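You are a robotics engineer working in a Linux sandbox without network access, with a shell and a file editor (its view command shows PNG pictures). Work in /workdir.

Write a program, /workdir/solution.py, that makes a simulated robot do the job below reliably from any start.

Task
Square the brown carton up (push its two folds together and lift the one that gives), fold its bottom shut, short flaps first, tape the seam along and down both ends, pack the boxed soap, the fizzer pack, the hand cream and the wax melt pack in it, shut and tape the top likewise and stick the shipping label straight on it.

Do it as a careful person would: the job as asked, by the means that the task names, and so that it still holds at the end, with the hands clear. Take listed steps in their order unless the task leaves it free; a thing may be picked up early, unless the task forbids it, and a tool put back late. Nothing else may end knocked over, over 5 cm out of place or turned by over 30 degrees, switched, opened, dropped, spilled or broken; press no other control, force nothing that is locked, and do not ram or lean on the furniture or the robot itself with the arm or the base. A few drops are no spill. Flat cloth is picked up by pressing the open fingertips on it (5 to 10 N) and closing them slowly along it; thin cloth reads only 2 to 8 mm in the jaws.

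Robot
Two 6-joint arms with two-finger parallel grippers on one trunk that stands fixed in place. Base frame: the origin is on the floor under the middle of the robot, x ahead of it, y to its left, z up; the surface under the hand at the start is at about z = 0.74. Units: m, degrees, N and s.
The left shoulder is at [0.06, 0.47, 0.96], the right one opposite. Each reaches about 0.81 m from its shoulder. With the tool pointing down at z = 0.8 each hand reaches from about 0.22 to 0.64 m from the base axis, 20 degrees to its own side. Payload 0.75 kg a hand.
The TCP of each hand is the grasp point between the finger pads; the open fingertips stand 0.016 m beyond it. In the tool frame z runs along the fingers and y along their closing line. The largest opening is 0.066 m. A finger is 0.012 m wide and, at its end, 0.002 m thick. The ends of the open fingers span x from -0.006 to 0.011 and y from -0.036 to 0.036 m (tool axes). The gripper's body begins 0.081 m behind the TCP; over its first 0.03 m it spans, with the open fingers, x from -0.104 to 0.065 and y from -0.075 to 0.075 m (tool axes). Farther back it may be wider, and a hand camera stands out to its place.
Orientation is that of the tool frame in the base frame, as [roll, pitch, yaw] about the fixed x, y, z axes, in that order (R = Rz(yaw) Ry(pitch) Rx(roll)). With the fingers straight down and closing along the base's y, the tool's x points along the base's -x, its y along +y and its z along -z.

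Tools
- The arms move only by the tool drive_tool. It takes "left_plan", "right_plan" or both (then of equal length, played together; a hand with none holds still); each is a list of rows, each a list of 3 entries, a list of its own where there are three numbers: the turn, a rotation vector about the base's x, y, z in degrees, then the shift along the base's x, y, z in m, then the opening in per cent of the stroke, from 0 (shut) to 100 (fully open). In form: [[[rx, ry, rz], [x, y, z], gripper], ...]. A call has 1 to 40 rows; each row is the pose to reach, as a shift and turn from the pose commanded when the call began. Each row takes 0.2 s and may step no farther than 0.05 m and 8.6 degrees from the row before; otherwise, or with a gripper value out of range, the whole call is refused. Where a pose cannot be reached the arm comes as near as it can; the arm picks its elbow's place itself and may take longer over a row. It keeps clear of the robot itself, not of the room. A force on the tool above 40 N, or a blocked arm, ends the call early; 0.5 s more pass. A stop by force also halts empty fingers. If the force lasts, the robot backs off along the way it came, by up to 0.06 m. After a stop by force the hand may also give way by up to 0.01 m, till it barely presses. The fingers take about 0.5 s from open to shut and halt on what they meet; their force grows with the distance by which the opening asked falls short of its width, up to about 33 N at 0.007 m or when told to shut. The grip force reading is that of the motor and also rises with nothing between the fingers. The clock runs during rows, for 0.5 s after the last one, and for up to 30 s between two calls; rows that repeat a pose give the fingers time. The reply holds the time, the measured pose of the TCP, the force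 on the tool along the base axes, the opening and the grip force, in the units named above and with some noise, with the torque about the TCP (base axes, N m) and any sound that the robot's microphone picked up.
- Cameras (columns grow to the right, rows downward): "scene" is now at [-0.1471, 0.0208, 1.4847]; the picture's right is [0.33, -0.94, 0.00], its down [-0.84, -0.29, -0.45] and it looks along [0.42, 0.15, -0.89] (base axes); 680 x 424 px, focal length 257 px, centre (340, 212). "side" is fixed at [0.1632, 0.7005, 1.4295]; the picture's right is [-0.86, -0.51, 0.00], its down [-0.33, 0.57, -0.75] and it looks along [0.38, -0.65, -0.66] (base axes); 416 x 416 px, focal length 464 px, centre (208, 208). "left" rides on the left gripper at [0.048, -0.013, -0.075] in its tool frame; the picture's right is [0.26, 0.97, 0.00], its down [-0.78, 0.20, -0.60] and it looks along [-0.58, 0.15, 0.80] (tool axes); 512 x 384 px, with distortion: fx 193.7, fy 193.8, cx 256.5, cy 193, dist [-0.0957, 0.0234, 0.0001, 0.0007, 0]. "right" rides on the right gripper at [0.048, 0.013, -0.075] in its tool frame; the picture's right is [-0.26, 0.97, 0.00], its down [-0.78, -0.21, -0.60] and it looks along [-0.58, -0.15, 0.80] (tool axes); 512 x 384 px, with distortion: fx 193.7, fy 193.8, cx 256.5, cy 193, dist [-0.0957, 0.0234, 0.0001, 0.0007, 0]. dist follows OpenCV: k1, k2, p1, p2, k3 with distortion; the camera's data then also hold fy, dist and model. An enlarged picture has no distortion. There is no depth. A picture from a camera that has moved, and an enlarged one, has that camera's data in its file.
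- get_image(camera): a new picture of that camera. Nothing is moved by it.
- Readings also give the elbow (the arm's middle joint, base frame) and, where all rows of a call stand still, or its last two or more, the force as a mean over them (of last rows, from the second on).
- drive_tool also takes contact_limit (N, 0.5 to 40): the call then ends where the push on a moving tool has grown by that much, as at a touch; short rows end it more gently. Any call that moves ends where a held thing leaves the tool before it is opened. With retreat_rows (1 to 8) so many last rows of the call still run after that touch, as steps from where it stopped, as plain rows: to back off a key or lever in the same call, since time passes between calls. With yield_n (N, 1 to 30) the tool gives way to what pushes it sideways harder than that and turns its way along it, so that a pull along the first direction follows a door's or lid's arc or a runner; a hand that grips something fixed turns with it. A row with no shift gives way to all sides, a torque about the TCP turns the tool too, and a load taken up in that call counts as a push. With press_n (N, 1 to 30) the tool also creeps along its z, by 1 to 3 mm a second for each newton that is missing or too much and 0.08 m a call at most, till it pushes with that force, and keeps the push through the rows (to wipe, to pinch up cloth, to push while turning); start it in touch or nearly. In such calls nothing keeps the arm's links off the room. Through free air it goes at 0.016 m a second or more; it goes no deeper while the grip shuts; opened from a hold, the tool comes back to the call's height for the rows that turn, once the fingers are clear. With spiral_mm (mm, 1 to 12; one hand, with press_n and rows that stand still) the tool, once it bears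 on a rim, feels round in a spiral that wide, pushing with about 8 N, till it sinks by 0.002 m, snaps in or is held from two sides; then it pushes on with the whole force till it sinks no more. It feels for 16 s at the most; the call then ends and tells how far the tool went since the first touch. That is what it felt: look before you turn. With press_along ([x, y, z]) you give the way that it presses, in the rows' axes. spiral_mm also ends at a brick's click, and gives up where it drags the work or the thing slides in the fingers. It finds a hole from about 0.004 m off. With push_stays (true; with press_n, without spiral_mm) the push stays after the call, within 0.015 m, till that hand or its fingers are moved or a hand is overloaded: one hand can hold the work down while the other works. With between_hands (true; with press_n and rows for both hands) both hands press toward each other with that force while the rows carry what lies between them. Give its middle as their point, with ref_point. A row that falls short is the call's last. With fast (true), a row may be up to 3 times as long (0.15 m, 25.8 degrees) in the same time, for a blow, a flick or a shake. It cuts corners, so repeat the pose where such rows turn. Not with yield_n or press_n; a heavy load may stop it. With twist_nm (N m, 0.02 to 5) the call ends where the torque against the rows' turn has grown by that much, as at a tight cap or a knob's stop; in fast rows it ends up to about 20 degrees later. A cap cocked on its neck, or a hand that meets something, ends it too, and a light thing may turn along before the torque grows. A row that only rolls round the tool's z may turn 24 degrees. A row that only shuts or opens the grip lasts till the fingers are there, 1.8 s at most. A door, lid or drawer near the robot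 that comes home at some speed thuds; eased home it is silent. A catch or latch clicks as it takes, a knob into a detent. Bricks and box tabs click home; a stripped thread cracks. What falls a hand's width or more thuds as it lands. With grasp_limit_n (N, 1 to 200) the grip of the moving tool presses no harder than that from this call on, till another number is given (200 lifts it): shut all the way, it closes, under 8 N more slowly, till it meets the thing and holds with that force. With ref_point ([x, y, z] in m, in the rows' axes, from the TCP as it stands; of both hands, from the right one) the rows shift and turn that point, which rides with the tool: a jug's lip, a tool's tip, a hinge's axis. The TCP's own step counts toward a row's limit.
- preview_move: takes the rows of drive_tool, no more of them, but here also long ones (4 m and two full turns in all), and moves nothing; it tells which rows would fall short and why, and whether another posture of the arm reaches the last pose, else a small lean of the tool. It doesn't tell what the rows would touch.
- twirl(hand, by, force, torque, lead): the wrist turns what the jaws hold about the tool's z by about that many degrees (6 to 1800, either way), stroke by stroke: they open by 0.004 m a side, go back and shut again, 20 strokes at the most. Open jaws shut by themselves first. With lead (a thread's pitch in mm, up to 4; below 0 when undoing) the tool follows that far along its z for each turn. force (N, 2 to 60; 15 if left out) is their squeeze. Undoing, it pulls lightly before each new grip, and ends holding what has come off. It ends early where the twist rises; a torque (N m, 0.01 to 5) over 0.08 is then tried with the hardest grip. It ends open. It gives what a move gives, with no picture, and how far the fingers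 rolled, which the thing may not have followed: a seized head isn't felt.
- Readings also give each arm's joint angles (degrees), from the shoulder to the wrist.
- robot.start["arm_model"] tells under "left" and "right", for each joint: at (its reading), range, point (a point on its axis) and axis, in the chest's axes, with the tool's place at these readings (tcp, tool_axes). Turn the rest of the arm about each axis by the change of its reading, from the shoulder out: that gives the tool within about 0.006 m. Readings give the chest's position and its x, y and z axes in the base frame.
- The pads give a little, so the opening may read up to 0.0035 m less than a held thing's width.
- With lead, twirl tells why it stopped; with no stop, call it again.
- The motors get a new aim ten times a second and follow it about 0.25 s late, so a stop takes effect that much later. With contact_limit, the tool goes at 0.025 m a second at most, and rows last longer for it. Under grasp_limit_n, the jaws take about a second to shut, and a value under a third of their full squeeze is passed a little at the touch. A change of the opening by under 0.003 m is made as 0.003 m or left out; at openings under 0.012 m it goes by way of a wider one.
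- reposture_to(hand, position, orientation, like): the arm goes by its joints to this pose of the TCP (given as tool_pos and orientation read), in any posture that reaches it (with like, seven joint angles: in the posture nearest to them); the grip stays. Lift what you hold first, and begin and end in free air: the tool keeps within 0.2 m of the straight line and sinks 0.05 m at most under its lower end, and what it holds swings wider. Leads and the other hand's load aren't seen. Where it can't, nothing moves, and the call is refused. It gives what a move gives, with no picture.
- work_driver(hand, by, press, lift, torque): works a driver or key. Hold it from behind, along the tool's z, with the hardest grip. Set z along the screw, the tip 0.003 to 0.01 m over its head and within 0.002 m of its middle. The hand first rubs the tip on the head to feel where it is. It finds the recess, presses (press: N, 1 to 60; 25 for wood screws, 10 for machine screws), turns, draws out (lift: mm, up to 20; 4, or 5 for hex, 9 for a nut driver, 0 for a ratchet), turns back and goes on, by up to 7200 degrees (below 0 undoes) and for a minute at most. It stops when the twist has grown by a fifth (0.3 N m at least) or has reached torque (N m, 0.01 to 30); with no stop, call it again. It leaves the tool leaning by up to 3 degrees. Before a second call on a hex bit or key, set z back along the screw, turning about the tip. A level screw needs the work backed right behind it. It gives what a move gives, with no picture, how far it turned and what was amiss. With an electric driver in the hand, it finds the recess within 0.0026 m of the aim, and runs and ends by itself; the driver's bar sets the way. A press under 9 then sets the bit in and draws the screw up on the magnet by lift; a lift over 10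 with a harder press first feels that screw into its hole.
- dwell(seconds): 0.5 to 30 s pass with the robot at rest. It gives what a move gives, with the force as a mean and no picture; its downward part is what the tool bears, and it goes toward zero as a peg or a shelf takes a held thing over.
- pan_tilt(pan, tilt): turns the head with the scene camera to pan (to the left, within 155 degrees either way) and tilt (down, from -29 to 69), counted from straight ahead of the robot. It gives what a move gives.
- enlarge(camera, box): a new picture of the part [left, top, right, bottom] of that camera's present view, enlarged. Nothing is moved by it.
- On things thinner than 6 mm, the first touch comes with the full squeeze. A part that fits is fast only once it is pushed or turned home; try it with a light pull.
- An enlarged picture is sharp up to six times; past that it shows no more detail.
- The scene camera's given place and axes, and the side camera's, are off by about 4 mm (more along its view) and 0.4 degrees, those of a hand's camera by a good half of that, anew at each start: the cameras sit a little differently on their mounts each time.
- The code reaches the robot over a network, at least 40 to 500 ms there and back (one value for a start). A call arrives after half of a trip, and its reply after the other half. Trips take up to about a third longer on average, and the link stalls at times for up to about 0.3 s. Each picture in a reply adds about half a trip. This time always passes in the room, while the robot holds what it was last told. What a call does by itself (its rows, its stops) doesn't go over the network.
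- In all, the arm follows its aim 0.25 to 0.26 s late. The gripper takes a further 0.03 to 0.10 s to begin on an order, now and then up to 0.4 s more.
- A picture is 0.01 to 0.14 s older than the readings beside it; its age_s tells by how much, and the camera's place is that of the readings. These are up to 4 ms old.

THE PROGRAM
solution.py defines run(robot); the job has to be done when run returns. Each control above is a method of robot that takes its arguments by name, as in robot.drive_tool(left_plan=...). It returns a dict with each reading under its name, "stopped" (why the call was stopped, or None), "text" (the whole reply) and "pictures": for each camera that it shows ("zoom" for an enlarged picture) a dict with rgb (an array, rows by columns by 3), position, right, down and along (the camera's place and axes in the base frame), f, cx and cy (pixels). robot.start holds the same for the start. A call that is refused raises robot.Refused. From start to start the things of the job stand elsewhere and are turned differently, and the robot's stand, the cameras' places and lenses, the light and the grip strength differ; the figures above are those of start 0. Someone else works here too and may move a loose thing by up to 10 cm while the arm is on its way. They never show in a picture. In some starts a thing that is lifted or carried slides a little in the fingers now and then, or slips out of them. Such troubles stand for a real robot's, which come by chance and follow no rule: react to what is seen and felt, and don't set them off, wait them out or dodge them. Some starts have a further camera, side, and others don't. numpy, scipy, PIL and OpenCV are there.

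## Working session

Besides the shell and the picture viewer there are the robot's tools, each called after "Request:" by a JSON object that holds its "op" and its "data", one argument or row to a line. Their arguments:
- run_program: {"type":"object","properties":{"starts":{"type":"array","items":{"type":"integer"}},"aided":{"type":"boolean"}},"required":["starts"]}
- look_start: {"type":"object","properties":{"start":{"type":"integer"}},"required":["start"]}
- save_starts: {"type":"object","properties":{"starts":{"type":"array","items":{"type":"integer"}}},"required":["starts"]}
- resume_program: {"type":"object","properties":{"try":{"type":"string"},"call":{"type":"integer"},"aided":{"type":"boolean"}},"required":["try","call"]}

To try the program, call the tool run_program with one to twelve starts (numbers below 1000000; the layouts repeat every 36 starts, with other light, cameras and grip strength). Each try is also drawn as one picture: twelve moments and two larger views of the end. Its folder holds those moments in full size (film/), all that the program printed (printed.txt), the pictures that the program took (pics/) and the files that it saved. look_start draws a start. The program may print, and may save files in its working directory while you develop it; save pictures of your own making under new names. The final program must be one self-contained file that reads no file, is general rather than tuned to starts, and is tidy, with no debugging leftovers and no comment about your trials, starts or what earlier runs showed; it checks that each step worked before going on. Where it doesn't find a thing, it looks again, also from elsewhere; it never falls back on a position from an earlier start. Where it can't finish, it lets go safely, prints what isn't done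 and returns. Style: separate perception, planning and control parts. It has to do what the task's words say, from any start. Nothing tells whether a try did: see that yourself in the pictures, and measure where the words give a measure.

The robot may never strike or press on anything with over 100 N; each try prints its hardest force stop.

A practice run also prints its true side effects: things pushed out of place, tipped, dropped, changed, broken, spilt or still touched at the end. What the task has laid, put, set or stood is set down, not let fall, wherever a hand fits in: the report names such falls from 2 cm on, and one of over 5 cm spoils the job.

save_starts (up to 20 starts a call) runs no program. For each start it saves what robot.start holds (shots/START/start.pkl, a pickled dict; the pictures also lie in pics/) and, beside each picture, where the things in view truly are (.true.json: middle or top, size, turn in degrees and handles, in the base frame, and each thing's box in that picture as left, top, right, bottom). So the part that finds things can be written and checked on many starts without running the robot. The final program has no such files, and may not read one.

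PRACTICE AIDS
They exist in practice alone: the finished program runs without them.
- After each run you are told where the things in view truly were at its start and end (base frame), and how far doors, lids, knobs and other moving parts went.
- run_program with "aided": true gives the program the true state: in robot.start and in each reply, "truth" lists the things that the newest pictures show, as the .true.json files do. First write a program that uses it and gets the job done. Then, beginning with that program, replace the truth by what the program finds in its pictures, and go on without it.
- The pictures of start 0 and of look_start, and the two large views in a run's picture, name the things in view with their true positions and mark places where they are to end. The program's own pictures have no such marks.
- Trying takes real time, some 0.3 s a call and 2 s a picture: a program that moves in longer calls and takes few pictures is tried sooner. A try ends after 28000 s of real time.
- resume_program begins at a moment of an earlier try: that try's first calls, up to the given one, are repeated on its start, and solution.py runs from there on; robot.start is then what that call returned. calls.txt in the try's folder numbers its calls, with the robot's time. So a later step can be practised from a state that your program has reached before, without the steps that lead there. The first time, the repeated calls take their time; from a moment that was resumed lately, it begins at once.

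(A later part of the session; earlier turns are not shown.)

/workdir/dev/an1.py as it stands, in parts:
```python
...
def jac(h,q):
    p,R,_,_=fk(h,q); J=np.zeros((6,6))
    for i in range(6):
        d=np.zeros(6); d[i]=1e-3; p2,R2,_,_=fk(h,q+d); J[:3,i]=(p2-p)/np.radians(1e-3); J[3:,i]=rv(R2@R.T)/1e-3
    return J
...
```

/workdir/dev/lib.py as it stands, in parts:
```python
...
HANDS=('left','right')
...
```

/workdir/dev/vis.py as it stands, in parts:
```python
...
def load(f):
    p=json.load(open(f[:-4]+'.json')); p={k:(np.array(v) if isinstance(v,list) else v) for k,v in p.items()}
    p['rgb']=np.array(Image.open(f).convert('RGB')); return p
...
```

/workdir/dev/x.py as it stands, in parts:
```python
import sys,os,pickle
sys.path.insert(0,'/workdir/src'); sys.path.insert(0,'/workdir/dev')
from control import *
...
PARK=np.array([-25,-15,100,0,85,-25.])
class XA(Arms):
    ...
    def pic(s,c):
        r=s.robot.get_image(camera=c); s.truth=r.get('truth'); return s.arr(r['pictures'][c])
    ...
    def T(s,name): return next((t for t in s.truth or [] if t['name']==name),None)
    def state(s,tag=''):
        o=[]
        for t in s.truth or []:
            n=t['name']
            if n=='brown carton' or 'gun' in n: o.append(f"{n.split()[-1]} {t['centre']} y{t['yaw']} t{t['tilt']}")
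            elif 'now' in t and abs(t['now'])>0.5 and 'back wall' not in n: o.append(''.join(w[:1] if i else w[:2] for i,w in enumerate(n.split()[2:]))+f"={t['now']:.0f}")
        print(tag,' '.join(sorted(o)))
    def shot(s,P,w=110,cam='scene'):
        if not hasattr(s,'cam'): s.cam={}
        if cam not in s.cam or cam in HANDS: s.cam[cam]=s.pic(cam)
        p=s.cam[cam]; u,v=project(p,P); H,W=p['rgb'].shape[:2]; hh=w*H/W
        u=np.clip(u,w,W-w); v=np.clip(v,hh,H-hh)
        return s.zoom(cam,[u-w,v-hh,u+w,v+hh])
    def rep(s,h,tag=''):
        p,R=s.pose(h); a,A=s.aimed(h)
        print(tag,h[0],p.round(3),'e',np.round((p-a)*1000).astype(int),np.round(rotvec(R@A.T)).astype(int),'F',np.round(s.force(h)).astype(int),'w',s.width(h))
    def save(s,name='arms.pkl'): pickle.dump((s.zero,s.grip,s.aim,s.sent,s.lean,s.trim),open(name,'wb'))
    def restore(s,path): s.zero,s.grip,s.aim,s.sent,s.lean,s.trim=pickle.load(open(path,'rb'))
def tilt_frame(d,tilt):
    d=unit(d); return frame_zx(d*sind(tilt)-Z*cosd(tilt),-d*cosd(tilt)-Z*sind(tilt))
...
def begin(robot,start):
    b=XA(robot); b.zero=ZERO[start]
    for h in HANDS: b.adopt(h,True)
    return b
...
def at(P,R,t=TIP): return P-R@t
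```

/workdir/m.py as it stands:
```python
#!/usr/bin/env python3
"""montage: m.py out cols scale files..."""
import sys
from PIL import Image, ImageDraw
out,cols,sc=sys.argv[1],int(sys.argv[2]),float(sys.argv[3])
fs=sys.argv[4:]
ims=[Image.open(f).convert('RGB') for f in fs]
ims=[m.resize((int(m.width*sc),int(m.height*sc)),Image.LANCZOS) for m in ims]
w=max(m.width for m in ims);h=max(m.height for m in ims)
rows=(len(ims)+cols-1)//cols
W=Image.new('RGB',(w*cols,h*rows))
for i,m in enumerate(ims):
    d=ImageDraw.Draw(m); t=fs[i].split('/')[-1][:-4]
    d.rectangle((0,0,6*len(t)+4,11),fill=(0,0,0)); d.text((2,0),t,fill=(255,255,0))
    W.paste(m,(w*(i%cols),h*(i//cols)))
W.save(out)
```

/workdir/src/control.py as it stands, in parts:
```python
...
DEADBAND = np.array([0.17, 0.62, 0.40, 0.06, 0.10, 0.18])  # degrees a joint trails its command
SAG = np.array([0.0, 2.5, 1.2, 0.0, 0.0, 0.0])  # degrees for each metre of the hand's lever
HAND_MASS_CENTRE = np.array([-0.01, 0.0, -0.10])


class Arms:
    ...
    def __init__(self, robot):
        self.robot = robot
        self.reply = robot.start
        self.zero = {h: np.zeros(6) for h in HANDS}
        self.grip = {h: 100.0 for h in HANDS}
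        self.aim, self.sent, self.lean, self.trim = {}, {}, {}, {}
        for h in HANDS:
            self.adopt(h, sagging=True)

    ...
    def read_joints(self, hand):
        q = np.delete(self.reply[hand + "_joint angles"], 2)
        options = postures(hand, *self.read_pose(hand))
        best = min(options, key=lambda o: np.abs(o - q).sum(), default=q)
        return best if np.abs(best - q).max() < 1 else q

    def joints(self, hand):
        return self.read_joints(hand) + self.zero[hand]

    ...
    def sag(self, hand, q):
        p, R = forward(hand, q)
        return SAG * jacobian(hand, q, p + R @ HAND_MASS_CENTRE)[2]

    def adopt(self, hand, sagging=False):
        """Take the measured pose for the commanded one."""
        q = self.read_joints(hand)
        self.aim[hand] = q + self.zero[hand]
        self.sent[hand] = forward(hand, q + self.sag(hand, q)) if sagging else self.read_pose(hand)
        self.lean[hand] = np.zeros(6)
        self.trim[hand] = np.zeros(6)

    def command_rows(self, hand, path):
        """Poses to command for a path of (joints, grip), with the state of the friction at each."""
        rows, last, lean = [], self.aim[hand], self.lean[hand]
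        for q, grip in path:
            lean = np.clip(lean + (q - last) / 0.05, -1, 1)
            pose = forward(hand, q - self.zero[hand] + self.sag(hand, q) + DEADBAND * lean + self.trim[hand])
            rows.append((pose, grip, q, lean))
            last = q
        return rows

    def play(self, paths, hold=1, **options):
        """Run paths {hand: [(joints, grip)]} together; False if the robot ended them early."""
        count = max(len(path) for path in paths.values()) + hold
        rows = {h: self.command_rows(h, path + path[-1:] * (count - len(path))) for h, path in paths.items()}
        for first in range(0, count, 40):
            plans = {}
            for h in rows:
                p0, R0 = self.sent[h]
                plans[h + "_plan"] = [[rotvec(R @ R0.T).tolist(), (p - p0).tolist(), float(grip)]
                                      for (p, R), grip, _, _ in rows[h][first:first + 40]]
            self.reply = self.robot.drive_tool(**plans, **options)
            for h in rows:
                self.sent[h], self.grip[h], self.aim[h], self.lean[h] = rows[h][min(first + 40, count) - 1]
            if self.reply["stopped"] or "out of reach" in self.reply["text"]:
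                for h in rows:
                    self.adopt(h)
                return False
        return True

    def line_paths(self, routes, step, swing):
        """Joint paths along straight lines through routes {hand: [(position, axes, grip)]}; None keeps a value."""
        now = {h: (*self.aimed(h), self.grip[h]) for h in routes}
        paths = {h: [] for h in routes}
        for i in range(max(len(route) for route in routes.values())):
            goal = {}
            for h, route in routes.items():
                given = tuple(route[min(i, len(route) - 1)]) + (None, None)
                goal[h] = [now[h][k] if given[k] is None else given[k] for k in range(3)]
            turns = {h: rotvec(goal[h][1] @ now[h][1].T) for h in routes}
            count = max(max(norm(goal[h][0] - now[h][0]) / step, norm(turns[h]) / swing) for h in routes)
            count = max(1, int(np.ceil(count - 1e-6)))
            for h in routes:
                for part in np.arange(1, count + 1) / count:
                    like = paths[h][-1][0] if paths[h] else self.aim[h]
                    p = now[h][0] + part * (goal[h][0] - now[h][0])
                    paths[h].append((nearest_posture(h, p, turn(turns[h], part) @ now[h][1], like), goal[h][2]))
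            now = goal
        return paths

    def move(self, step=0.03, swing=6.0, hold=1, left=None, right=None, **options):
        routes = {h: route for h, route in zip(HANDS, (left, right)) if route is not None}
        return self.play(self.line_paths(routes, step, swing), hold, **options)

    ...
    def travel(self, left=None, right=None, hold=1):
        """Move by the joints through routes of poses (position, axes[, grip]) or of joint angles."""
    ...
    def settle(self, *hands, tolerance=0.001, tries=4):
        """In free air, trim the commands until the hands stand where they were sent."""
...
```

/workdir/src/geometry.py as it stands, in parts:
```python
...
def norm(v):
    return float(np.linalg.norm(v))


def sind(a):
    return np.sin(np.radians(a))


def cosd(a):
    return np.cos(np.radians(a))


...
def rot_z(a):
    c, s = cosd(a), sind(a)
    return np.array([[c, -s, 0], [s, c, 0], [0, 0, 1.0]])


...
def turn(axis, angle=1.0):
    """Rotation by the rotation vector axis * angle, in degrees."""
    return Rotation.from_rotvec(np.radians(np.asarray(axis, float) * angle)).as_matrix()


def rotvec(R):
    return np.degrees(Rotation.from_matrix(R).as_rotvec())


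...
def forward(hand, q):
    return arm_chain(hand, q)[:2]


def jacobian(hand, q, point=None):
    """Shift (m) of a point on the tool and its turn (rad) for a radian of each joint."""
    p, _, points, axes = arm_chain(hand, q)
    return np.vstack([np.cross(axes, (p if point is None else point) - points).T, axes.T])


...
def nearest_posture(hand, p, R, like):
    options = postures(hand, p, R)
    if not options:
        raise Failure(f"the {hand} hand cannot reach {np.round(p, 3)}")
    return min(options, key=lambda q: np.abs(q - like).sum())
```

Request:
{"op": "resume_program", "data": {
  "try": "018_start2",
  "call": 30,
  "aided": true
}}

```text
start 2: the program ran to its end; ended at 54 s after 13 calls; force stops 0; side effects: none; picture: runs/020_start2/film.png
truly, at the start (base frame, m): brown carton middle [0.343, 0.183, 0.742], turned -87.0 degrees; boxed soap middle [0.705, 0.406, 0.763], turned 171.0 degrees; brown carton inside top [0.298, 0.18, 0.818], turned -87.0 degrees; fizzer pack middle [0.603, 0.423, 0.767], turned 171.0 degrees; hand cream middle [0.69, 0.325, 0.764], turned 171.0 degrees; wax melt pack middle [0.587, 0.344, 0.761], turned 171.0 degrees; shipping label middle [0.366, -0.224, 0.815], turned -88.0 degrees; pink rosette middle [0.488, 0.524, 0.786], turned -90.0 degrees; brown carton back bottom flap middle [0.262, 0.028, 0.751], turned to 0.0 degrees (shut 90.0, open 0.0); brown carton back wall middle [0.351, 0.033, 0.751], turned to 178.0 degrees (shut 90.0, open 0.0); hat box price card middle [0.562, 0.52, 0.783], turned -90.0 degrees; brown carton back top flap middle [0.44, 0.038, 0.751], turned to 0.0 degrees (shut 90.0, open 0.0); brown carton front bottom flap middle [0.254, 0.178, 0.742],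 turned to 0.0 degrees (shut 90.0, open 0.0); brown carton left bottom flap middle [0.256, 0.213, 0.748], turned to 0.0 degrees (shut 90.0, open 0.0); greeting card pick middle [0.628, 0.522, 0.805], turned -90.0 degrees; brown carton left wall middle [0.341, 0.218, 0.748], turned to 2.0 degrees (shut 90.0, open 0.0)
truly, at the end (base frame, m): brown carton middle [0.358, 0.285, 0.742], turned -82.0 degrees; boxed soap middle [0.705, 0.406, 0.763], turned 171.0 degrees; brown carton inside top [0.314, 0.279, 0.818], turned -82.0 degrees; fizzer pack middle [0.603, 0.423, 0.767], turned 171.0 degrees; hand cream middle [0.69, 0.325, 0.764], turned 171.0 degrees; wax melt pack middle [0.587, 0.344, 0.761], turned 171.0 degrees; shipping label middle [0.366, -0.224, 0.815], turned -88.0 degrees; brown carton left wall middle [0.353, 0.325, 0.773], turned to 21.7 degrees (shut 90.0, open 0.0); brown carton left bottom flap middle [0.269, 0.314, 0.773], turned to 0.0 degrees (shut 90.0, open 0.0); brown carton right wall middle [0.382, 0.106, 0.77], turned to 21.7 degrees (shut 90.0, open 0.0); brown carton left top flap middle [0.437, 0.337, 0.773], turned to 0.0 degrees (shut 90.0, open 0.0); brown carton right bottom flap middle [0.298, 0.095, 0.77], turned to -0.0 degrees (shut 90.0, open 0.0); brown carton front bottom flap middle [0.27, 0.273, 0.742], turned to 0.0 degrees (shut 90.0, open 0.0); brown carton right top flap middle [0.466, 0.117, 0.77], turned to 0.0 degrees (shut 90.0, open 0.0); brown carton back wall middle [0.377, 0.147, 0.801], turned to 158.3 degrees (shut 90.0, open 0.0); brown carton front top flap middle [0.446, 0.297, 0.742], turned to 0.1 degrees (shut 90.0, open 0.0)
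truly, parts that move: brown carton back bottom flap turns from 90 (shut) to 0 (open) degrees: 0 at the start, 0 to 0 on the way, 0 at the end; brown carton back wall turns from 90 (shut) to 0 (open) degrees: 178 at the start, 134.9 to 178 on the way, 158.3 at the end; brown carton back top flap turns from 90 (shut) to 0 (open) degrees: 0 at the start, 0 to 0 on the way, 0 at the end; brown carton front bottom flap turns from 90 (shut) to 0 (open) degrees: 0 at the start, 0 to 0 on the way, 0 at the end; brown carton left bottom flap turns from 90 (shut) to 0 (open) degrees: 0 at the start, 0 to 0 on the way, 0 at the end; brown carton left wall turns from 90 (shut) to 0 (open) degrees: 2 at the start, 2 to 45.1 on the way, 21.7 at the end; brown carton right wall turns from 90 (shut) to 0 (open) degrees: 14.1 at the start, 14.1 to 45.1 on the way, 21.7 at the end; brown carton right bottom flap turns from 90 (shut) to 0 (open) degrees: -0 at the start, -0 to -0 on the way, -0 at the end
 r [0.408 0.028 0.807] e [ 20 -18  -2] [-1  0 -2] F [ -3 -12   3] w 0.0
22 carton [0.361, 0.287, 0.744] y-81.0 t1 lew=21 riw=21
 r [0.409 0.036 0.825] e [ 22 -18  -5] [-1  0 -2] F [ 5 -3  0] w 0.0
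32 carton [0.361, 0.287, 0.744] y-81.0 t1 lew=29 riw=29
 r [0.411 0.056 0.853] e [ 26 -17   3] [ 0 -1 -2] F [ 4 -4  3] w 0.0
45 carton [0.361, 0.287, 0.744] y-81.0 t1 lew=43 riw=43
 r [0.378 0.127 0.874] e [0 1 6] [ 0 -1  0] F [0 0 2] w 0.0
70 carton [0.357, 0.289, 0.774] y-83.0 t15 lew=45 riw=45
 r [0.373 0.172 0.875] e [ 1 -2  1] [0 0 0] F [-5 -6  1] w 0.0
90 carton [0.359, 0.299, 0.798] y-81.0 t29 lew=31 riw=31
 r [0.379 0.114 0.862] e [ 0 -2 -6] [0 0 0] F [ 5  5 -4] w 0.0
70 carton [0.358, 0.29, 0.774] y-82.0 t16 lew=30 riw=30
 r [0.381 0.091 0.843] e [-1 -1 -4] [-1  0  0] F [ 3  4 -4] w 0.0
55 carton [0.358, 0.287, 0.766] y-82.0 t13 lew=30 riw=30
 r [0.384 0.068 0.824] e [-1 -1 -4] [0 1 0] F [ 4  5 -2] w 0.0
40 carton [0.358, 0.286, 0.756] y-82.0 t7 lew=30 riw=30
 r [0.387 0.042 0.803] e [-1 -2 -4] [-1  0  0] F [ 4  4 -4] w 0.0
25 carton [0.358, 0.285, 0.742] y-82.0 t0 lew=30 riw=30
 carton [0.358, 0.285, 0.742] y-82.0 t0 lew=22 riw=22
```

```bash
cd /workdir
grep -h -o '{[^{]*tape gun[^}]*}' shots/*/pics/*.true.json | head -3; python3 - <<'E'
import json,glob
for s in range(23):
    g=None;c=None
    for f in glob.glob(f'shots/{s}/pics/*.true.json'):
        t=json.load(open(f)); t=t if isinstance(t,list) else t.get('things',t)
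        for x in t:
            if 'tape' in x['name']: g=x
            if x['name']=='brown carton': c=x
    if g and s<3: print(g)
    print(s,c and (c['centre'][:2],c['yaw']),g and (g['centre'][:2],g['yaw']),end=' | ')
E
ls runs/00[2357]_start0/pics/*zoom.png | tr '\n' ' '
```

```text
0 ([0.364, 0.083], -95.0) None | 1 ([0.422, 0.118], -104.0) None | 2 ([0.343, 0.183], -87.0) None | 3 ([0.353, 0.015], -90.0) None | 4 ([0.329, 0.101], -79.0) None | 5 ([0.353, 0.015], -90.0) None | 6 ([0.403, 0.115], -90.0) None | 7 ([0.262, 0.183], -69.0) None | 8 ([0.403, 0.165], -90.0) None | 9 ([0.416, 0.23], -79.0) None | 10 ([0.399, 0.033], -85.0) None | 11 ([0.413, 0.078], -84.0) None | 12 None None | 13 ([0.337, 0.182], -85.0) None | 14 ([0.353, 0.015], -90.0) None | 15 None None | 16 None None | 17 ([0.352, 0.137], -77.0) None | 18 ([0.353, 0.065], -90.0) None | 19 ([0.307, 0.012], -74.0) None | 20 ([0.343, 0.041], -80.0) None | 21 ([0.34, 0.203], -76.0) None | 22 ([0.299, -0.011], -82.0) None | runs/002_start0/pics/004_zoom.png runs/002_start0/pics/005_zoom.png runs/002_start0/pics/006_zoom.png runs/002_start0/pics/007_zoom.png runs/002_start0/pics/008_zoom.png runs/002_start0/pics/009_zoom.png runs/002_start0/pics/010_zoom.png runs/002_start0/pics/011_zoom.png runs/003_start0/pics/004_zoom.png runs/003_start0/pics/009_zoom.png runs/003_start0/pics/014_zoom.png runs/003_start0/pics/018_zoom.png runs/003_start0/pics/023_zoom.png runs/005_start0/pics/005_zoom.png runs/005_start0/pics/008_zoom.png runs/005_start0/pics/011_zoom.png runs/005_start0/pics/016_zoom.png runs/005_start0/pics/018_zoom.png runs/005_start0/pics/020_zoom.png 
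```

```bash
cd /workdir; cat > solution.py <<'E'
import sys
sys.path.insert(0,'/workdir/dev')
from x import *
def run(robot):
    b=begin(robot,2)
    robot.pan_tilt(pan=5,tilt=48)
    g=np.array([0.594,-0.013,0.769]); G=rot_z(-77)
    P=g+G@[-0.045,-0.0175,0.0]; R=tilt_frame(G[:,0],35)
    b.travel(left=[(P-0.08*R[:,2],R,80)],right=[PARK]); b.settle('left')
    b.shot(g,60); print(b.T('red tape gun')); b.pic('left')
    b.move(left=[(P,R)],step=0.01); b.rep('left'); 
    b.move(left=[(P,R,0)],hold=4); b.rep('left'); b.state(); print(b.reply['left_grip_force'])
    b.move(left=[(P+0.06*Z,R)],step=0.01); b.rep('left'); b.state()
    b.shot(g,70); b.pic('left'); b.save('held.pkl')
    r=robot.dwell(seconds=5); print(r['left_force'],r['left_wrist_torque']); b.truth=r['truth']; b.state()
    # upright
    Rg=G.T@R; pg=G.T@(P-g)
    def hand(c,G2): return c+G2@pg,G2@Rg
    U=np.column_stack([-Y,Z,-X])
    b.travel(left=[hand(np.array([0.42,0.05,0.92]),U)]); b.rep('left'); b.state(); print(b.T('red tape gun'))
    b.shot(np.array([0.42,0.05,0.92]),110); b.pic('side'); b.pic('left')
    r=robot.dwell(seconds=5); print(r['left_force'],r['left_wrist_torque']); b.truth=r['truth']; b.state()
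    b.save()
E
```

```text
(no output)
```

Request:
{"op": "run_program", "data": {
  "starts": [2],
  "aided": true
}}

```text
start 2: the program ran to its end; ended at 34 s after 17 calls; force stops 0; side effects: tape gun is still touched; picture: runs/021_start2/film.png
truly, at the start (base frame, m): brown carton middle [0.343, 0.183, 0.742], turned -87.0 degrees; boxed soap middle [0.705, 0.406, 0.763], turned 171.0 degrees; brown carton inside top [0.298, 0.18, 0.818], turned -87.0 degrees; fizzer pack middle [0.603, 0.423, 0.767], turned 171.0 degrees; hand cream middle [0.69, 0.325, 0.764], turned 171.0 degrees; wax melt pack middle [0.587, 0.344, 0.761], turned 171.0 degrees; shipping label middle [0.366, -0.224, 0.815], turned -88.0 degrees; pink rosette middle [0.488, 0.524, 0.786], turned -90.0 degrees; brown carton back bottom flap middle [0.262, 0.028, 0.751], turned to 0.0 degrees (shut 90.0, open 0.0); brown carton back wall middle [0.351, 0.033, 0.751], turned to 178.0 degrees (shut 90.0, open 0.0); hat box price card middle [0.562, 0.52, 0.783], turned -90.0 degrees; brown carton back top flap middle [0.44, 0.038, 0.751], turned to 0.0 degrees (shut 90.0, open 0.0); brown carton front bottom flap middle [0.254, 0.178, 0.742], turned to 0.0 degrees (shut 90.0, open 0.0); brown carton left bottom flap middle [0.256, 0.213, 0.748], turned to 0.0 degrees (shut 90.0, open 0.0); greeting card pick middle [0.628, 0.522, 0.805], turned -90.0 degrees; brown carton left wall middle [0.341, 0.218, 0.748], turned to 2.0 degrees (shut 90.0, open 0.0)
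truly, at the end (base frame, m): brown carton middle [0.343, 0.183, 0.742], turned -87.0 degrees; boxed soap middle [0.705, 0.406, 0.763], turned 171.0 degrees; brown carton inside top [0.298, 0.18, 0.818], turned -87.0 degrees; fizzer pack middle [0.603, 0.423, 0.767], turned 171.0 degrees; hand cream middle [0.69, 0.325, 0.764], turned 171.0 degrees; wax melt pack middle [0.587, 0.344, 0.761], turned 171.0 degrees; shipping label middle [0.366, -0.224, 0.815], turned -88.0 degrees; red tape gun middle [0.381, 0.068, 0.904], turned -130.0 degrees; brown carton back top flap middle [0.44, 0.038, 0.751], turned to 0.0 degrees (shut 90.0, open 0.0); brown carton back wall middle [0.351, 0.033, 0.751], turned to 178.0 degrees (shut 90.0, open 0.0); brown carton front top flap middle [0.432, 0.188, 0.742], turned to 0.0 degrees (shut 90.0, open 0.0); brown carton left top flap middle [0.426, 0.222, 0.748], turned to 0.0 degrees (shut 90.0, open 0.0); brown carton left wall middle [0.341, 0.218, 0.748], turned to 2.0 degrees (shut 90.0, open 0.0); brown carton back bottom flap middle [0.262, 0.028, 0.751], turned to 0.0 degrees (shut 90.0, open 0.0); brown carton front bottom flap middle [0.254, 0.178, 0.742], turned to 0.0 degrees (shut 90.0, open 0.0); brown carton left bottom flap middle [0.256, 0.213, 0.748], turned to 0.0 degrees (shut 90.0, open 0.0)
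truly, parts that move: brown carton back bottom flap turns from 90 (shut) to 0 (open) degrees: 0 at the start, 0 to 0 on the way, 0 at the end; brown carton back wall turns from 90 (shut) to 0 (open) degrees: 178 at the start, 178 to 178 on the way, 178 at the end; brown carton back top flap turns from 90 (shut) to 0 (open) degrees: 0 at the start, 0 to 0 on the way, 0 at the end; brown carton front bottom flap turns from 90 (shut) to 0 (open) degrees: 0 at the start, 0 to 0 on the way, 0 at the end; brown carton left bottom flap turns from 90 (shut) to 0 (open) degrees: 0 at the start, 0 to 0 on the way, 0 at the end; brown carton left wall turns from 90 (shut) to 0 (open) degrees: 2 at the start, 2 to 2 on the way, 2 at the end; brown carton front top flap turns from 90 (shut) to 0 (open) degrees: 0 at the start, 0 to 0 on the way, 0 at the end; brown carton left top flap turns from 90 (shut) to 0 (open) degrees: 0 at the start, 0 to 0 on the way, 0 at the end
{'name': 'red tape gun', 'centre': [0.594, -0.013, 0.769], 'size': [0.307, 0.125, 0.058], 'yaw': -77.0, 'tilt': 0, 'foot_top_z': [0.74, 0.798], 'handles': [[0.555, 0.074, 0.769]]}
 l [0.569 0.029 0.77 ] e [2 2 1] [0 0 0] F [-8  6  3] w 0.053
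 l [0.57  0.029 0.769] e [3 2 0] [0 0 0] F [-3  3  1] w 0.0218
 carton [0.343, 0.183, 0.742] y-87.0 t0 gun [0.591, -0.014, 0.769] y-76.0 t0 lew=2
27.6
 l [0.564 0.033 0.808] e [ -3   6 -21] [ 2  2 -1] F [ 2 -2 -8] w 0.0217
 carton [0.343, 0.183, 0.742] y-87.0 t0 gun [0.585, -0.012, 0.802] y-77.0 t6 lew=2
[-0.3, -1.0, -7.6] [0.24, 0.11, -0.01]
 carton [0.343, 0.183, 0.742] y-87.0 t0 gun [0.585, -0.013, 0.806] y-77.0 t6 lew=2
 l [0.421 0.1   0.889] e [  1   5 -13] [2 1 1] F [ 4 -2 -9] w 0.0217
 carton [0.343, 0.183, 0.742] y-87.0 t0 gun [0.381, 0.068, 0.903] y-130.0 t87 lew=2
{'name': 'red tape gun', 'centre': [0.381, 0.068, 0.903], 'size': [0.307, 0.125, 0.058], 'yaw': -130.0, 'tilt': 87, 'foot_top_z': [0.836, 0.97], 'handles': [[0.441, 0.14, 0.888]]}
[1.5, -2.1, -7.2] [0.33, -0.15, 0.01]
 carton [0.343, 0.183, 0.742] y-87.0 t0 gun [0.381, 0.068, 0.904] y-130.0 t87 lew=2
```

```bash
cd /workdir; P=runs/021_start2/pics; ls $P/*.png | tail -8 | tr '\n' ' '; python3 m.py /tmp/a.png 3 0.8 $(ls $P/*zoom.png) $(ls $P/*left.png | tail -2) $(ls $P/*side.png | tail -1)
```

```text
runs/021_start2/pics/005_scene.png runs/021_start2/pics/006_zoom.png runs/021_start2/pics/007_left.png runs/021_start2/pics/012_zoom.png runs/021_start2/pics/013_left.png runs/021_start2/pics/018_zoom.png runs/021_start2/pics/019_side.png runs/021_start2/pics/020_left.png 
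```

View /tmp/a.png

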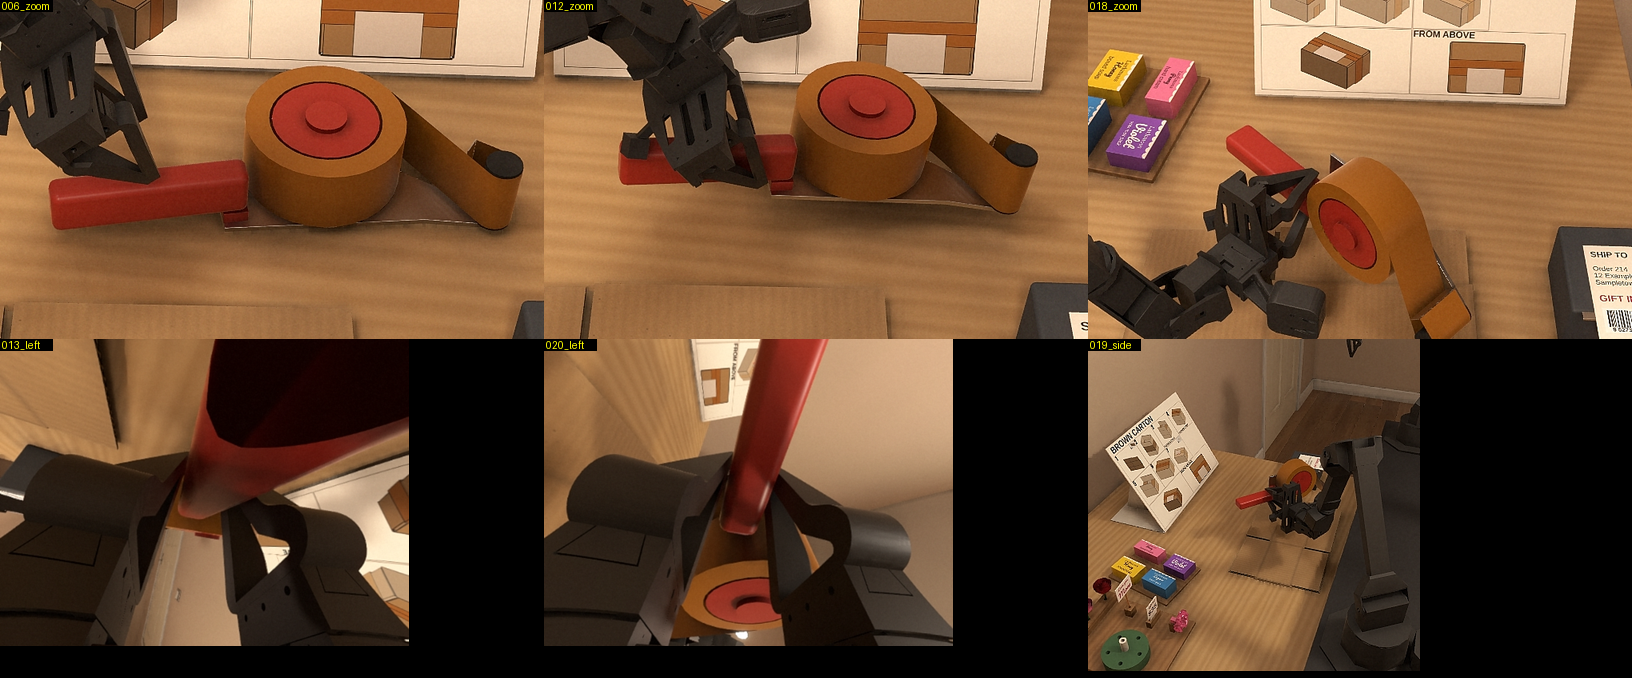

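```bash
cd /workdir
cd dev; cat > an6.py <<'E'
from an1 import *
X0={'left':np.array([0.0019,0.0017,0.006,-0.0659,-0.997,0.1628]),'right':np.array([0.0011,0.0003,0.0134,-1.4287,-0.6266,-0.0777])}
for H in HANDS:
    x=X0[H];E=[];T=[];G=[]
    for h,cmd,r,pic in log:
        if h!=H: continue
        q=np.delete(r[h+'_joint angles'],2)
        if q[2]<50: continue
        qc=min(ik(H,cmd[0]+x[:3],cmd[1]@Rot.from_rotvec(np.radians(x[3:6])).as_matrix()),key=lambda t:abs(t[0]-q).sum())[0]
        J=jac(h,q); E.append(q-qc); T.append(J.T@np.r_[r[h+'_force'],r[h+'_wrist_torque']]); G.append(J[2])
    E,T,G=map(np.array,(E,T,G))
    for j in range(6):
        A=np.c_[E[:,j],G[:,j],np.ones(len(E))]; k=np.linalg.lstsq(A,T[:,j],rcond=None)[0]
        print(H,j,k.round(2),'res',np.std(T[:,j]-A@k).round(2),'sd',T[:,j].std().round(2))
E
python3 an6.py
```

```text
left 0 [ 0.57  0.   -0.12] res 0.26 sd 0.3
left 1 [0.03 0.79 0.36] res 0.52 sd 0.53
left 2 [ 2.33 -4.86 -1.82] res 0.69 sd 1.4
left 3 [-0.02 -0.76 -0.01] res 0.14 sd 0.15
left 4 [ 0.04 -4.5  -0.06] res 0.85 sd 0.86
left 5 [ 0.06  0.   -0.01] res 0.04 sd 0.04
right 0 [ 0.36  0.   -0.07] res 0.35 sd 0.36
right 1 [ 0.13 -2.1  -0.81] res 0.48 sd 0.52
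right 2 [ 1.87 -0.96 -1.31] res 0.66 sd 1.17
right 3 [-0.01  0.14  0.  ] res 0.15 sd 0.15
right 4 [-1.   -2.63 -0.09] res 0.74 sd 0.78
right 5 [ 0.06  0.   -0.02] res 0.04 sd 0.04
```

```bash
cd /workdir; python3 - <<'E'
s=open('src/control.py').read()
s=s.replace('''HAND_MASS_CENTRE = np.array([-0.01, 0.0, -0.10])
''','''HAND_MASS_CENTRE = np.array([-0.01, 0.0, -0.10])
GIVE = np.array([0.36, 0.36, 0.27, 0.5, 0.15, 4.0])  # degrees a joint yields to a N m
''')
s=s.replace('''        self.aim, self.sent, self.lean''','''        self.load = {h: (0.0, np.zeros(3)) for h in HANDS}
        self.aim, self.sent, self.lean''')
s=s.replace('''        return SAG * jacobian(hand, q, p + R @ HAND_MASS_CENTRE)[2]
''','''        weight, centre = self.load[hand]
        return (SAG * jacobian(hand, q, p + R @ HAND_MASS_CENTRE)[2]
                + GIVE * weight * jacobian(hand, q, p + R @ centre)[2])
''')
open('src/control.py','w').write(s)
s=open('dev/x.py').read()
s=s.replace("pickle.dump((s.zero,s.grip,s.aim,s.sent,s.lean,s.trim)","pickle.dump((s.zero,s.grip,s.aim,s.sent,s.lean,s.trim,s.load)")
s=s.replace("s.zero,s.grip,s.aim,s.sent,s.lean,s.trim=pickle.load(open(path,'rb'))","\n        for k,v in zip('zero grip aim sent lean trim load'.split(),pickle.load(open(path,'rb'))): setattr(s,k,v)")
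open('dev/x.py','w').write(s)
E
cat runs/021_start2/calls.txt | tr '\n' ';'
cat > solution.py <<'E'
import sys
sys.path.insert(0,'/workdir/dev')
from x import *
def run(robot):
    b=XA(robot); b.restore('/workdir/runs/021_start2/held.pkl')
    g=np.array([0.594,-0.013,0.769]); G=rot_z(-77)
    P=g+G@[-0.045,-0.0175,0.0]; R=tilt_frame(G[:,0],35)
    Rg=G.T@R; pg=G.T@(P-g); ROL=np.array([0.141,-0.051,0])
    com=Rg.T@(np.array([0.02,-0.005,-0.003])-pg)
    def jr(tag):
        q=b.aim['left']; p,R=forward('left',q); print(tag,'qerr',(b.joints('left')-q).round(2),'lev',jacobian('left',q,p+R@com)[2].round(3),'lean',b.lean['left'].round())
    def U(phi): return np.column_stack([-cosd(phi)*Y-sind(phi)*Z,-sind(phi)*Y+cosd(phi)*Z,-X])
    def hand(rol,G2): return rol+G2@(pg-ROL),G2@Rg
    jr('held'); b.load['left']=(6.0,com)
    b.move(left=[(P+np.array([-0.06,0.04,0.13]),R)],step=0.01); b.rep('left'); b.state(); jr(1)
    G1=G@turn(X,90)
    p1=P+np.array([-0.12,0.08,0.15])
    b.move(left=[(p1,G1@Rg)],step=0.01,swing=4); b.rep('left'); b.state(); jr(2)
    r0=np.array([0.35,-0.02,0.79])
    b.move(left=[hand(r0,U(45))],step=0.01,swing=4); b.rep('left'); b.state(); jr(3); print(b.T('red tape gun'), r0-U(45)@ROL)
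    RV=tilt_frame(Y,35)
    H=np.array([0.35,-0.065,0.748])
    b.travel(right=[(at(H+0.06*Z,RV),RV,0)]); b.move(right=[(at(H-0.008*Z,RV),RV)],step=0.01); b.rep('right'); b.state()
    b.settle('left'); b.rep('left'); b.shot(r0,70); b.pic('right'); b.save()
E
```

```text
1 1.2 s pan_tilt;2 7.6 s drive_tool;3 8.5 s drive_tool;4 8.6 s get_image;5 8.7 s enlarge;6 8.8 s get_image;7 11.2 s drive_tool;8 12.9 s drive_tool;9 14.9 s drive_tool;10 15.0 s enlarge;11 15.1 s get_image;12 20.7 s dwell;13 27.9 s drive_tool;14 27.9 s enlarge;15 28.0 s get_image;16 28.1 s get_image;17 33.7 s dwell;
```

Request:
{"op": "resume_program", "data": {
  "try": "021_start2",
  "call": 11,
  "aided": true
}}

```text
start 2: the program crashed; ended at 17 s after 2 calls; force stops 1, the hardest at 40 N; side effects: tape gun is still touched; picture: runs/022_start2/film.png
truly, at the start (base frame, m): brown carton middle [0.343, 0.183, 0.742], turned -87.0 degrees; boxed soap middle [0.705, 0.406, 0.763], turned 171.0 degrees; brown carton inside top [0.298, 0.18, 0.818], turned -87.0 degrees; fizzer pack middle [0.603, 0.423, 0.767], turned 171.0 degrees; hand cream middle [0.69, 0.325, 0.764], turned 171.0 degrees; wax melt pack middle [0.587, 0.344, 0.761], turned 171.0 degrees; shipping label middle [0.366, -0.224, 0.815], turned -88.0 degrees; pink rosette middle [0.488, 0.524, 0.786], turned -90.0 degrees; brown carton back bottom flap middle [0.262, 0.028, 0.751], turned to 0.0 degrees (shut 90.0, open 0.0); brown carton back wall middle [0.351, 0.033, 0.751], turned to 178.0 degrees (shut 90.0, open 0.0); hat box price card middle [0.562, 0.52, 0.783], turned -90.0 degrees; brown carton back top flap middle [0.44, 0.038, 0.751], turned to 0.0 degrees (shut 90.0, open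 0.0); brown carton front bottom flap middle [0.254, 0.178, 0.742], turned to 0.0 degrees (shut 90.0, open 0.0); brown carton left bottom flap middle [0.256, 0.213, 0.748], turned to 0.0 degrees (shut 90.0, open 0.0); greeting card pick middle [0.628, 0.522, 0.805], turned -90.0 degrees; brown carton left wall middle [0.341, 0.218, 0.748], turned to 2.0 degrees (shut 90.0, open 0.0)
truly, at the end (base frame, m): brown carton middle [0.343, 0.183, 0.742], turned -87.0 degrees; boxed soap middle [0.705, 0.406, 0.763], turned 171.0 degrees; brown carton inside top [0.298, 0.18, 0.818], turned -87.0 degrees; fizzer pack middle [0.603, 0.423, 0.767], turned 171.0 degrees; hand cream middle [0.69, 0.325, 0.764], turned 171.0 degrees; wax melt pack middle [0.587, 0.344, 0.761], turned 171.0 degrees; shipping label middle [0.366, -0.224, 0.815], turned -88.0 degrees; red tape gun middle [0.566, 0.002, 0.776], turned -77.0 degrees; brown carton back top flap middle [0.44, 0.038, 0.751], turned to 0.0 degrees (shut 90.0, open 0.0); brown carton right top flap middle [0.438, 0.003, 0.744], turned to -0.0 degrees (shut 90.0, open 0.0); brown carton front top flap middle [0.432, 0.188, 0.742], turned to 0.0 degrees (shut 90.0, open 0.0); brown carton back wall middle [0.351, 0.033, 0.751], turned to 178.0 degrees (shut 90.0, open 0.0); brown carton left top flap middle [0.426, 0.222, 0.748], turned to 0.0 degrees (shut 90.0, open 0.0); brown carton left wall middle [0.341, 0.218, 0.748], turned to 2.0 degrees (shut 90.0, open 0.0); carton leaflet middle [0.809, 0.01, 0.873], turned -88.0 degrees; brown carton back bottom flap middle [0.262, 0.028, 0.751], turned to 0.0 degrees (shut 90.0, open 0.0)
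truly, parts that move: brown carton back bottom flap turns from 90 (shut) to 0 (open) degrees: 0 at the start, 0 to 0 on the way, 0 at the end; brown carton back wall turns from 90 (shut) to 0 (open) degrees: 178 at the start, 178 to 178 on the way, 178 at the end; brown carton back top flap turns from 90 (shut) to 0 (open) degrees: 0 at the start, 0 to 0 on the way, 0 at the end; brown carton front bottom flap turns from 90 (shut) to 0 (open) degrees: 0 at the start, 0 to 0 on the way, 0 at the end; brown carton left bottom flap turns from 90 (shut) to 0 (open) degrees: 0 at the start, 0 to 0 on the way, 0 at the end; brown carton left wall turns from 90 (shut) to 0 (open) degrees: 2 at the start, 2 to 2 on the way, 2 at the end; brown carton front top flap turns from 90 (shut) to 0 (open) degrees: 0 at the start, 0 to 0 on the way, 0 at the end; brown carton left top flap turns from 90 (shut) to 0 (open) degrees: 0 at the start, 0 to 0 on the way, 0 at the end
held qerr [-0.26  1.87 -0.32 -0.35  0.82 -0.38] lev [ 0.    -0.725 -0.434  0.11  -0.113 -0.007] lean [ 1. -1. -1. -1.  1.  1.]
  TEXT ['stopped in row 4 (left hand): the force on the tool passed its limit at 40 N (the readings are from after the ']
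 l [0.544 0.046 0.782] e [0 0 0] [0 0 0] F [-7  5 -2] w 0.0218
 carton [0.343, 0.183, 0.742] y-87.0 t0 gun [0.566, 0.002, 0.776] y-77.0 t6 lew=2
1 qerr [0. 0. 0. 0. 0. 0.] lev [ 0.    -0.695 -0.405  0.105 -0.089 -0.009] lean [0. 0. 0. 0. 0. 0.]
  WARN left margin 10 jump 34 sing 8 q [  55.   32.  120. -144.   67.   74.]
Traceback (most recent call last):
  File "solution.py", line 18, in run
    b.move(left=[(p1,G1@Rg)],step=0.01,swing=4); b.rep('left'); b.state(); jr(2)
    ~~~~~~^^^^^^^^^^^^^^^^^^^^^^^^^^^^^^^^^^^^^
  File "/workdir/src/control.py", line 120, in move
    return self.play(self.line_paths(routes, step, swing), hold, **options)
           ~~~~~~~~~^^^^^^^^^^^^^^^^^^^^^^^^^^^^^^^^^^^^^^^^^^^^^^^^^^^^^^^
  File "/workdir/dev/x.py", line 14, in play
    ok=super().play(paths,hold,**kw); r=s.reply; s.truth=r.get('truth')
  File "/workdir/src/control.py", line 89, in play
    self.reply = self.robot.drive_tool(**plans, **options)
                 ~~~~~~~~~~~~~~~~~~~~~^^^^^^^^^^^^^^^^^^^^
Refused: row 1 steps farther than a row can; nothing moved
```

```bash
cd /workdir; ls runs/022_start2 runs/022_start2/film | tr '\n' ' '; cat runs/022_start2/calls.txt | tail -4; cd dev; python3 - <<'E'
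from x import *
z=pickle.load(open('../runs/021_start2/held.pkl','rb'))
print(z[2]['left'],z[3]['left'],z[4]['left'],z[5]['left'])
E
```

```text
runs/022_start2: calls.txt film film.png pics printed.txt solution.py  runs/022_start2/film: 00_0s.png 01_0s.png 02_8s.png 03_8s.png 04_8s.png 05_8s.png 06_13s.png 07_13s.png 08_13s.png 09_13s.png 10_17s.png 11_17s.png 9 14.9 s drive_tool
10 15.0 s enlarge
11 15.1 s get_image
12 16.5 s drive_tool
[ 34.5581  60.5176  41.5238  28.5026  54.2072 -54.4555] (array([0.5644, 0.0238, 0.8508]), array([[-0.1331,  0.9823,  0.1319],
       [ 0.8108,  0.1845, -0.5555],
       [-0.5699,  0.033 , -0.821 ]])) [ 1. -1. -1. -1.  1.  1.] [-0.1567  0.1632 -0.0775  0.2758 -0.1301 -0.4217]
```

View /workdir/runs/022_start2/film.png

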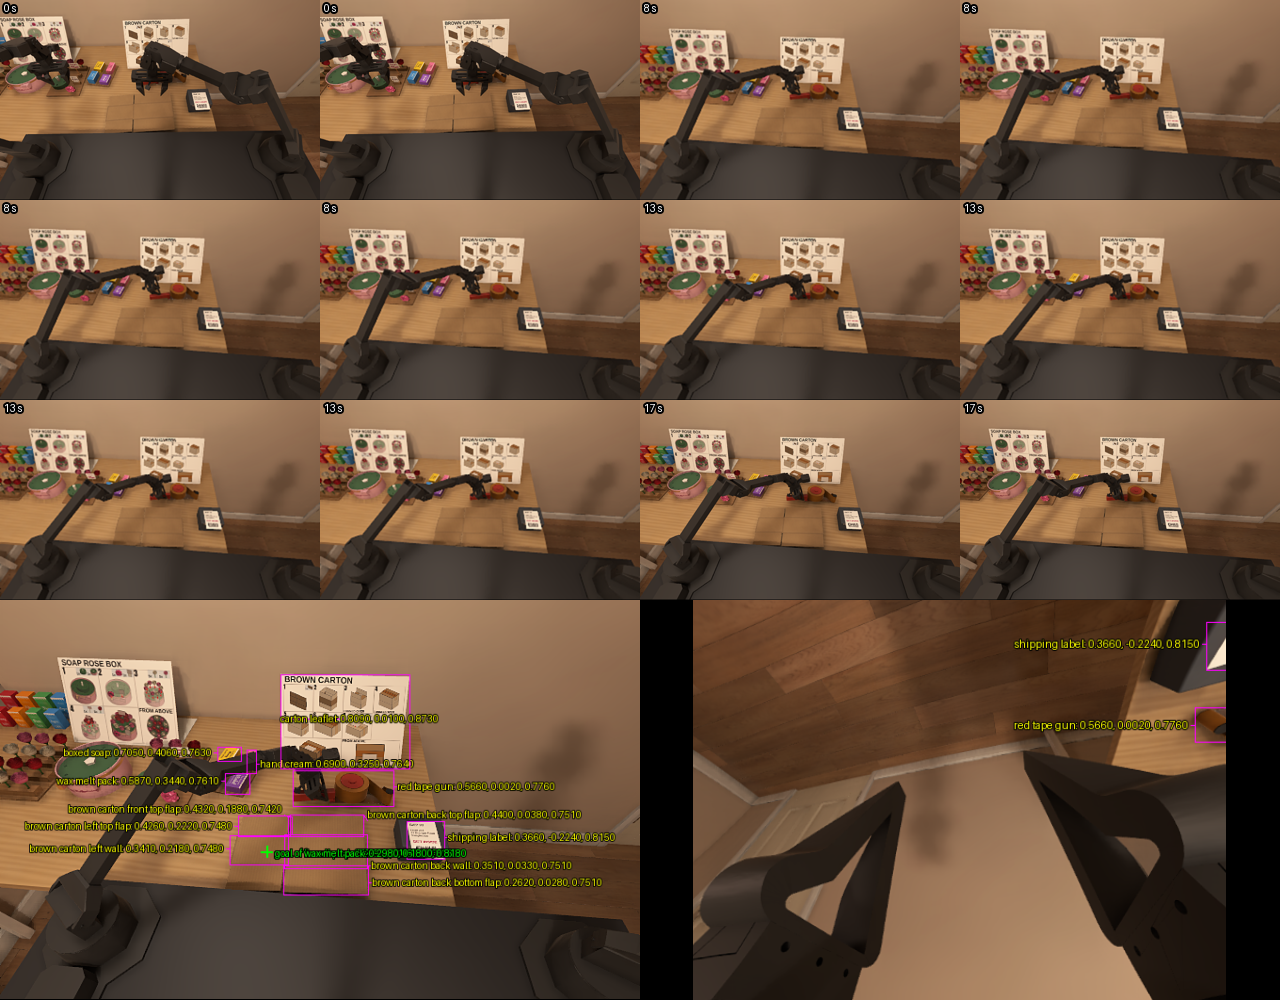

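```bash
cd /workdir; python3 - <<'E'
s=open('src/control.py').read()
a=s.index('    def adopt('); b=s.index('    def line_paths(')
s=s[:a]+'''    def adopt(self, hand, sagging=False):
        """Take the measured pose for the commanded one."""
        q = self.read_joints(hand)
        self.aim[hand] = q + self.zero[hand]
        self.sent[hand] = q + self.sag(hand, q) if sagging else q
        self.lean[hand] = np.zeros(6)
        self.trim[hand] = np.zeros(6)

    def command_rows(self, hand, path):
        """For each (joints, grip) of a path: joints to command, grip, joints aimed at, side of the friction."""
        rows = [(self.sent[hand], self.grip[hand], self.aim[hand], self.lean[hand])]
        for q, grip in path:
            lean = np.clip(rows[-1][3] + (q - rows[-1][2]) / 0.05, -1, 1)
            rows.append((q - self.zero[hand] + self.sag(hand, q) + DEADBAND * lean + self.trim[hand], grip, q, lean))
        return rows

    @staticmethod
    def smoothed(rows):
        """Split rows that step too far, or change the allowance for friction and load too fast."""
        out = {h: [] for h in rows}
        for i in range(1, len(next(iter(rows.values())))):
            parts = 1
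            for h in rows:
                a, b = rows[h][i - 1], rows[h][i]
                (p0, R0), (p1, R1) = forward(h, a[0]), forward(h, b[0])
                parts = max(parts, norm(p1 - p0) / 0.045, norm(rotvec(R1 @ R0.T)) / 8,
                            np.abs(b[0] - b[2] - a[0] + a[2]).max() / 0.65)
            parts = int(np.ceil(parts))
            for h in rows:
                a, b = rows[h][i - 1], rows[h][i]
                out[h] += [(a[0] + t * (b[0] - a[0]), b[1], a[2] + t * (b[2] - a[2]), b[3])
                           for t in np.arange(1, parts + 1) / parts]
        return out

    def play(self, paths, hold=1, **options):
        """Run paths {hand: [(joints, grip)]} together; False if the robot ended them early."""
        count = max(len(path) for path in paths.values()) + hold
        rows = self.smoothed({h: self.command_rows(h, path + path[-1:] * (count - len(path)))
                              for h, path in paths.items()})
        for first in range(0, len(next(iter(rows.values()))), 40):
            plans = {}
            for h in rows:
                p0, R0 = forward(h, self.sent[h])
                poses = [(*forward(h, row[0]), row[1]) for row in rows[h][first:first + 40]]
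                plans[h + "_plan"] = [[rotvec(R @ R0.T).tolist(), (p - p0).tolist(), float(grip)] for p, R, grip in poses]
            self.reply = self.robot.drive_tool(**plans, **options)
            for h in rows:
                self.sent[h], self.grip[h], self.aim[h], self.lean[h] = rows[h][first:first + 40][-1]
            if self.reply["stopped"] or "out of reach" in self.reply["text"]:
                for h in rows:
                    self.adopt(h)
                return False
        return True

'''+s[b:]
open('src/control.py','w').write(s)
s=open('dev/x.py').read()
s=s.replace("setattr(s,k,v)\n","setattr(s,k,v)\n        for h in HANDS:\n            if isinstance(s.sent[h],tuple): s.sent[h]=nearest_posture(h,*s.sent[h],s.aim[h])\n")
open('dev/x.py','w').write(s)
s=open('solution.py').read()
a=s.index("    b.move(left=[(P+np.array([-0.06"); b=s.index("    r0=")
s=s[:a]+'''    b.move(left=[(P+np.array([-0.08,0.06,0.16]),R)],step=0.01); b.rep('left'); b.state(); jr(1)
    b.move(left=[hand(np.array([0.37,0.03,0.83]),U(55))],step=0.01,swing=4); b.rep('left'); b.state(); jr(2)
'''+s[b:].replace('U(45)','U(55)')
open('solution.py','w').write(s)
E
```

```text
(no output)
```

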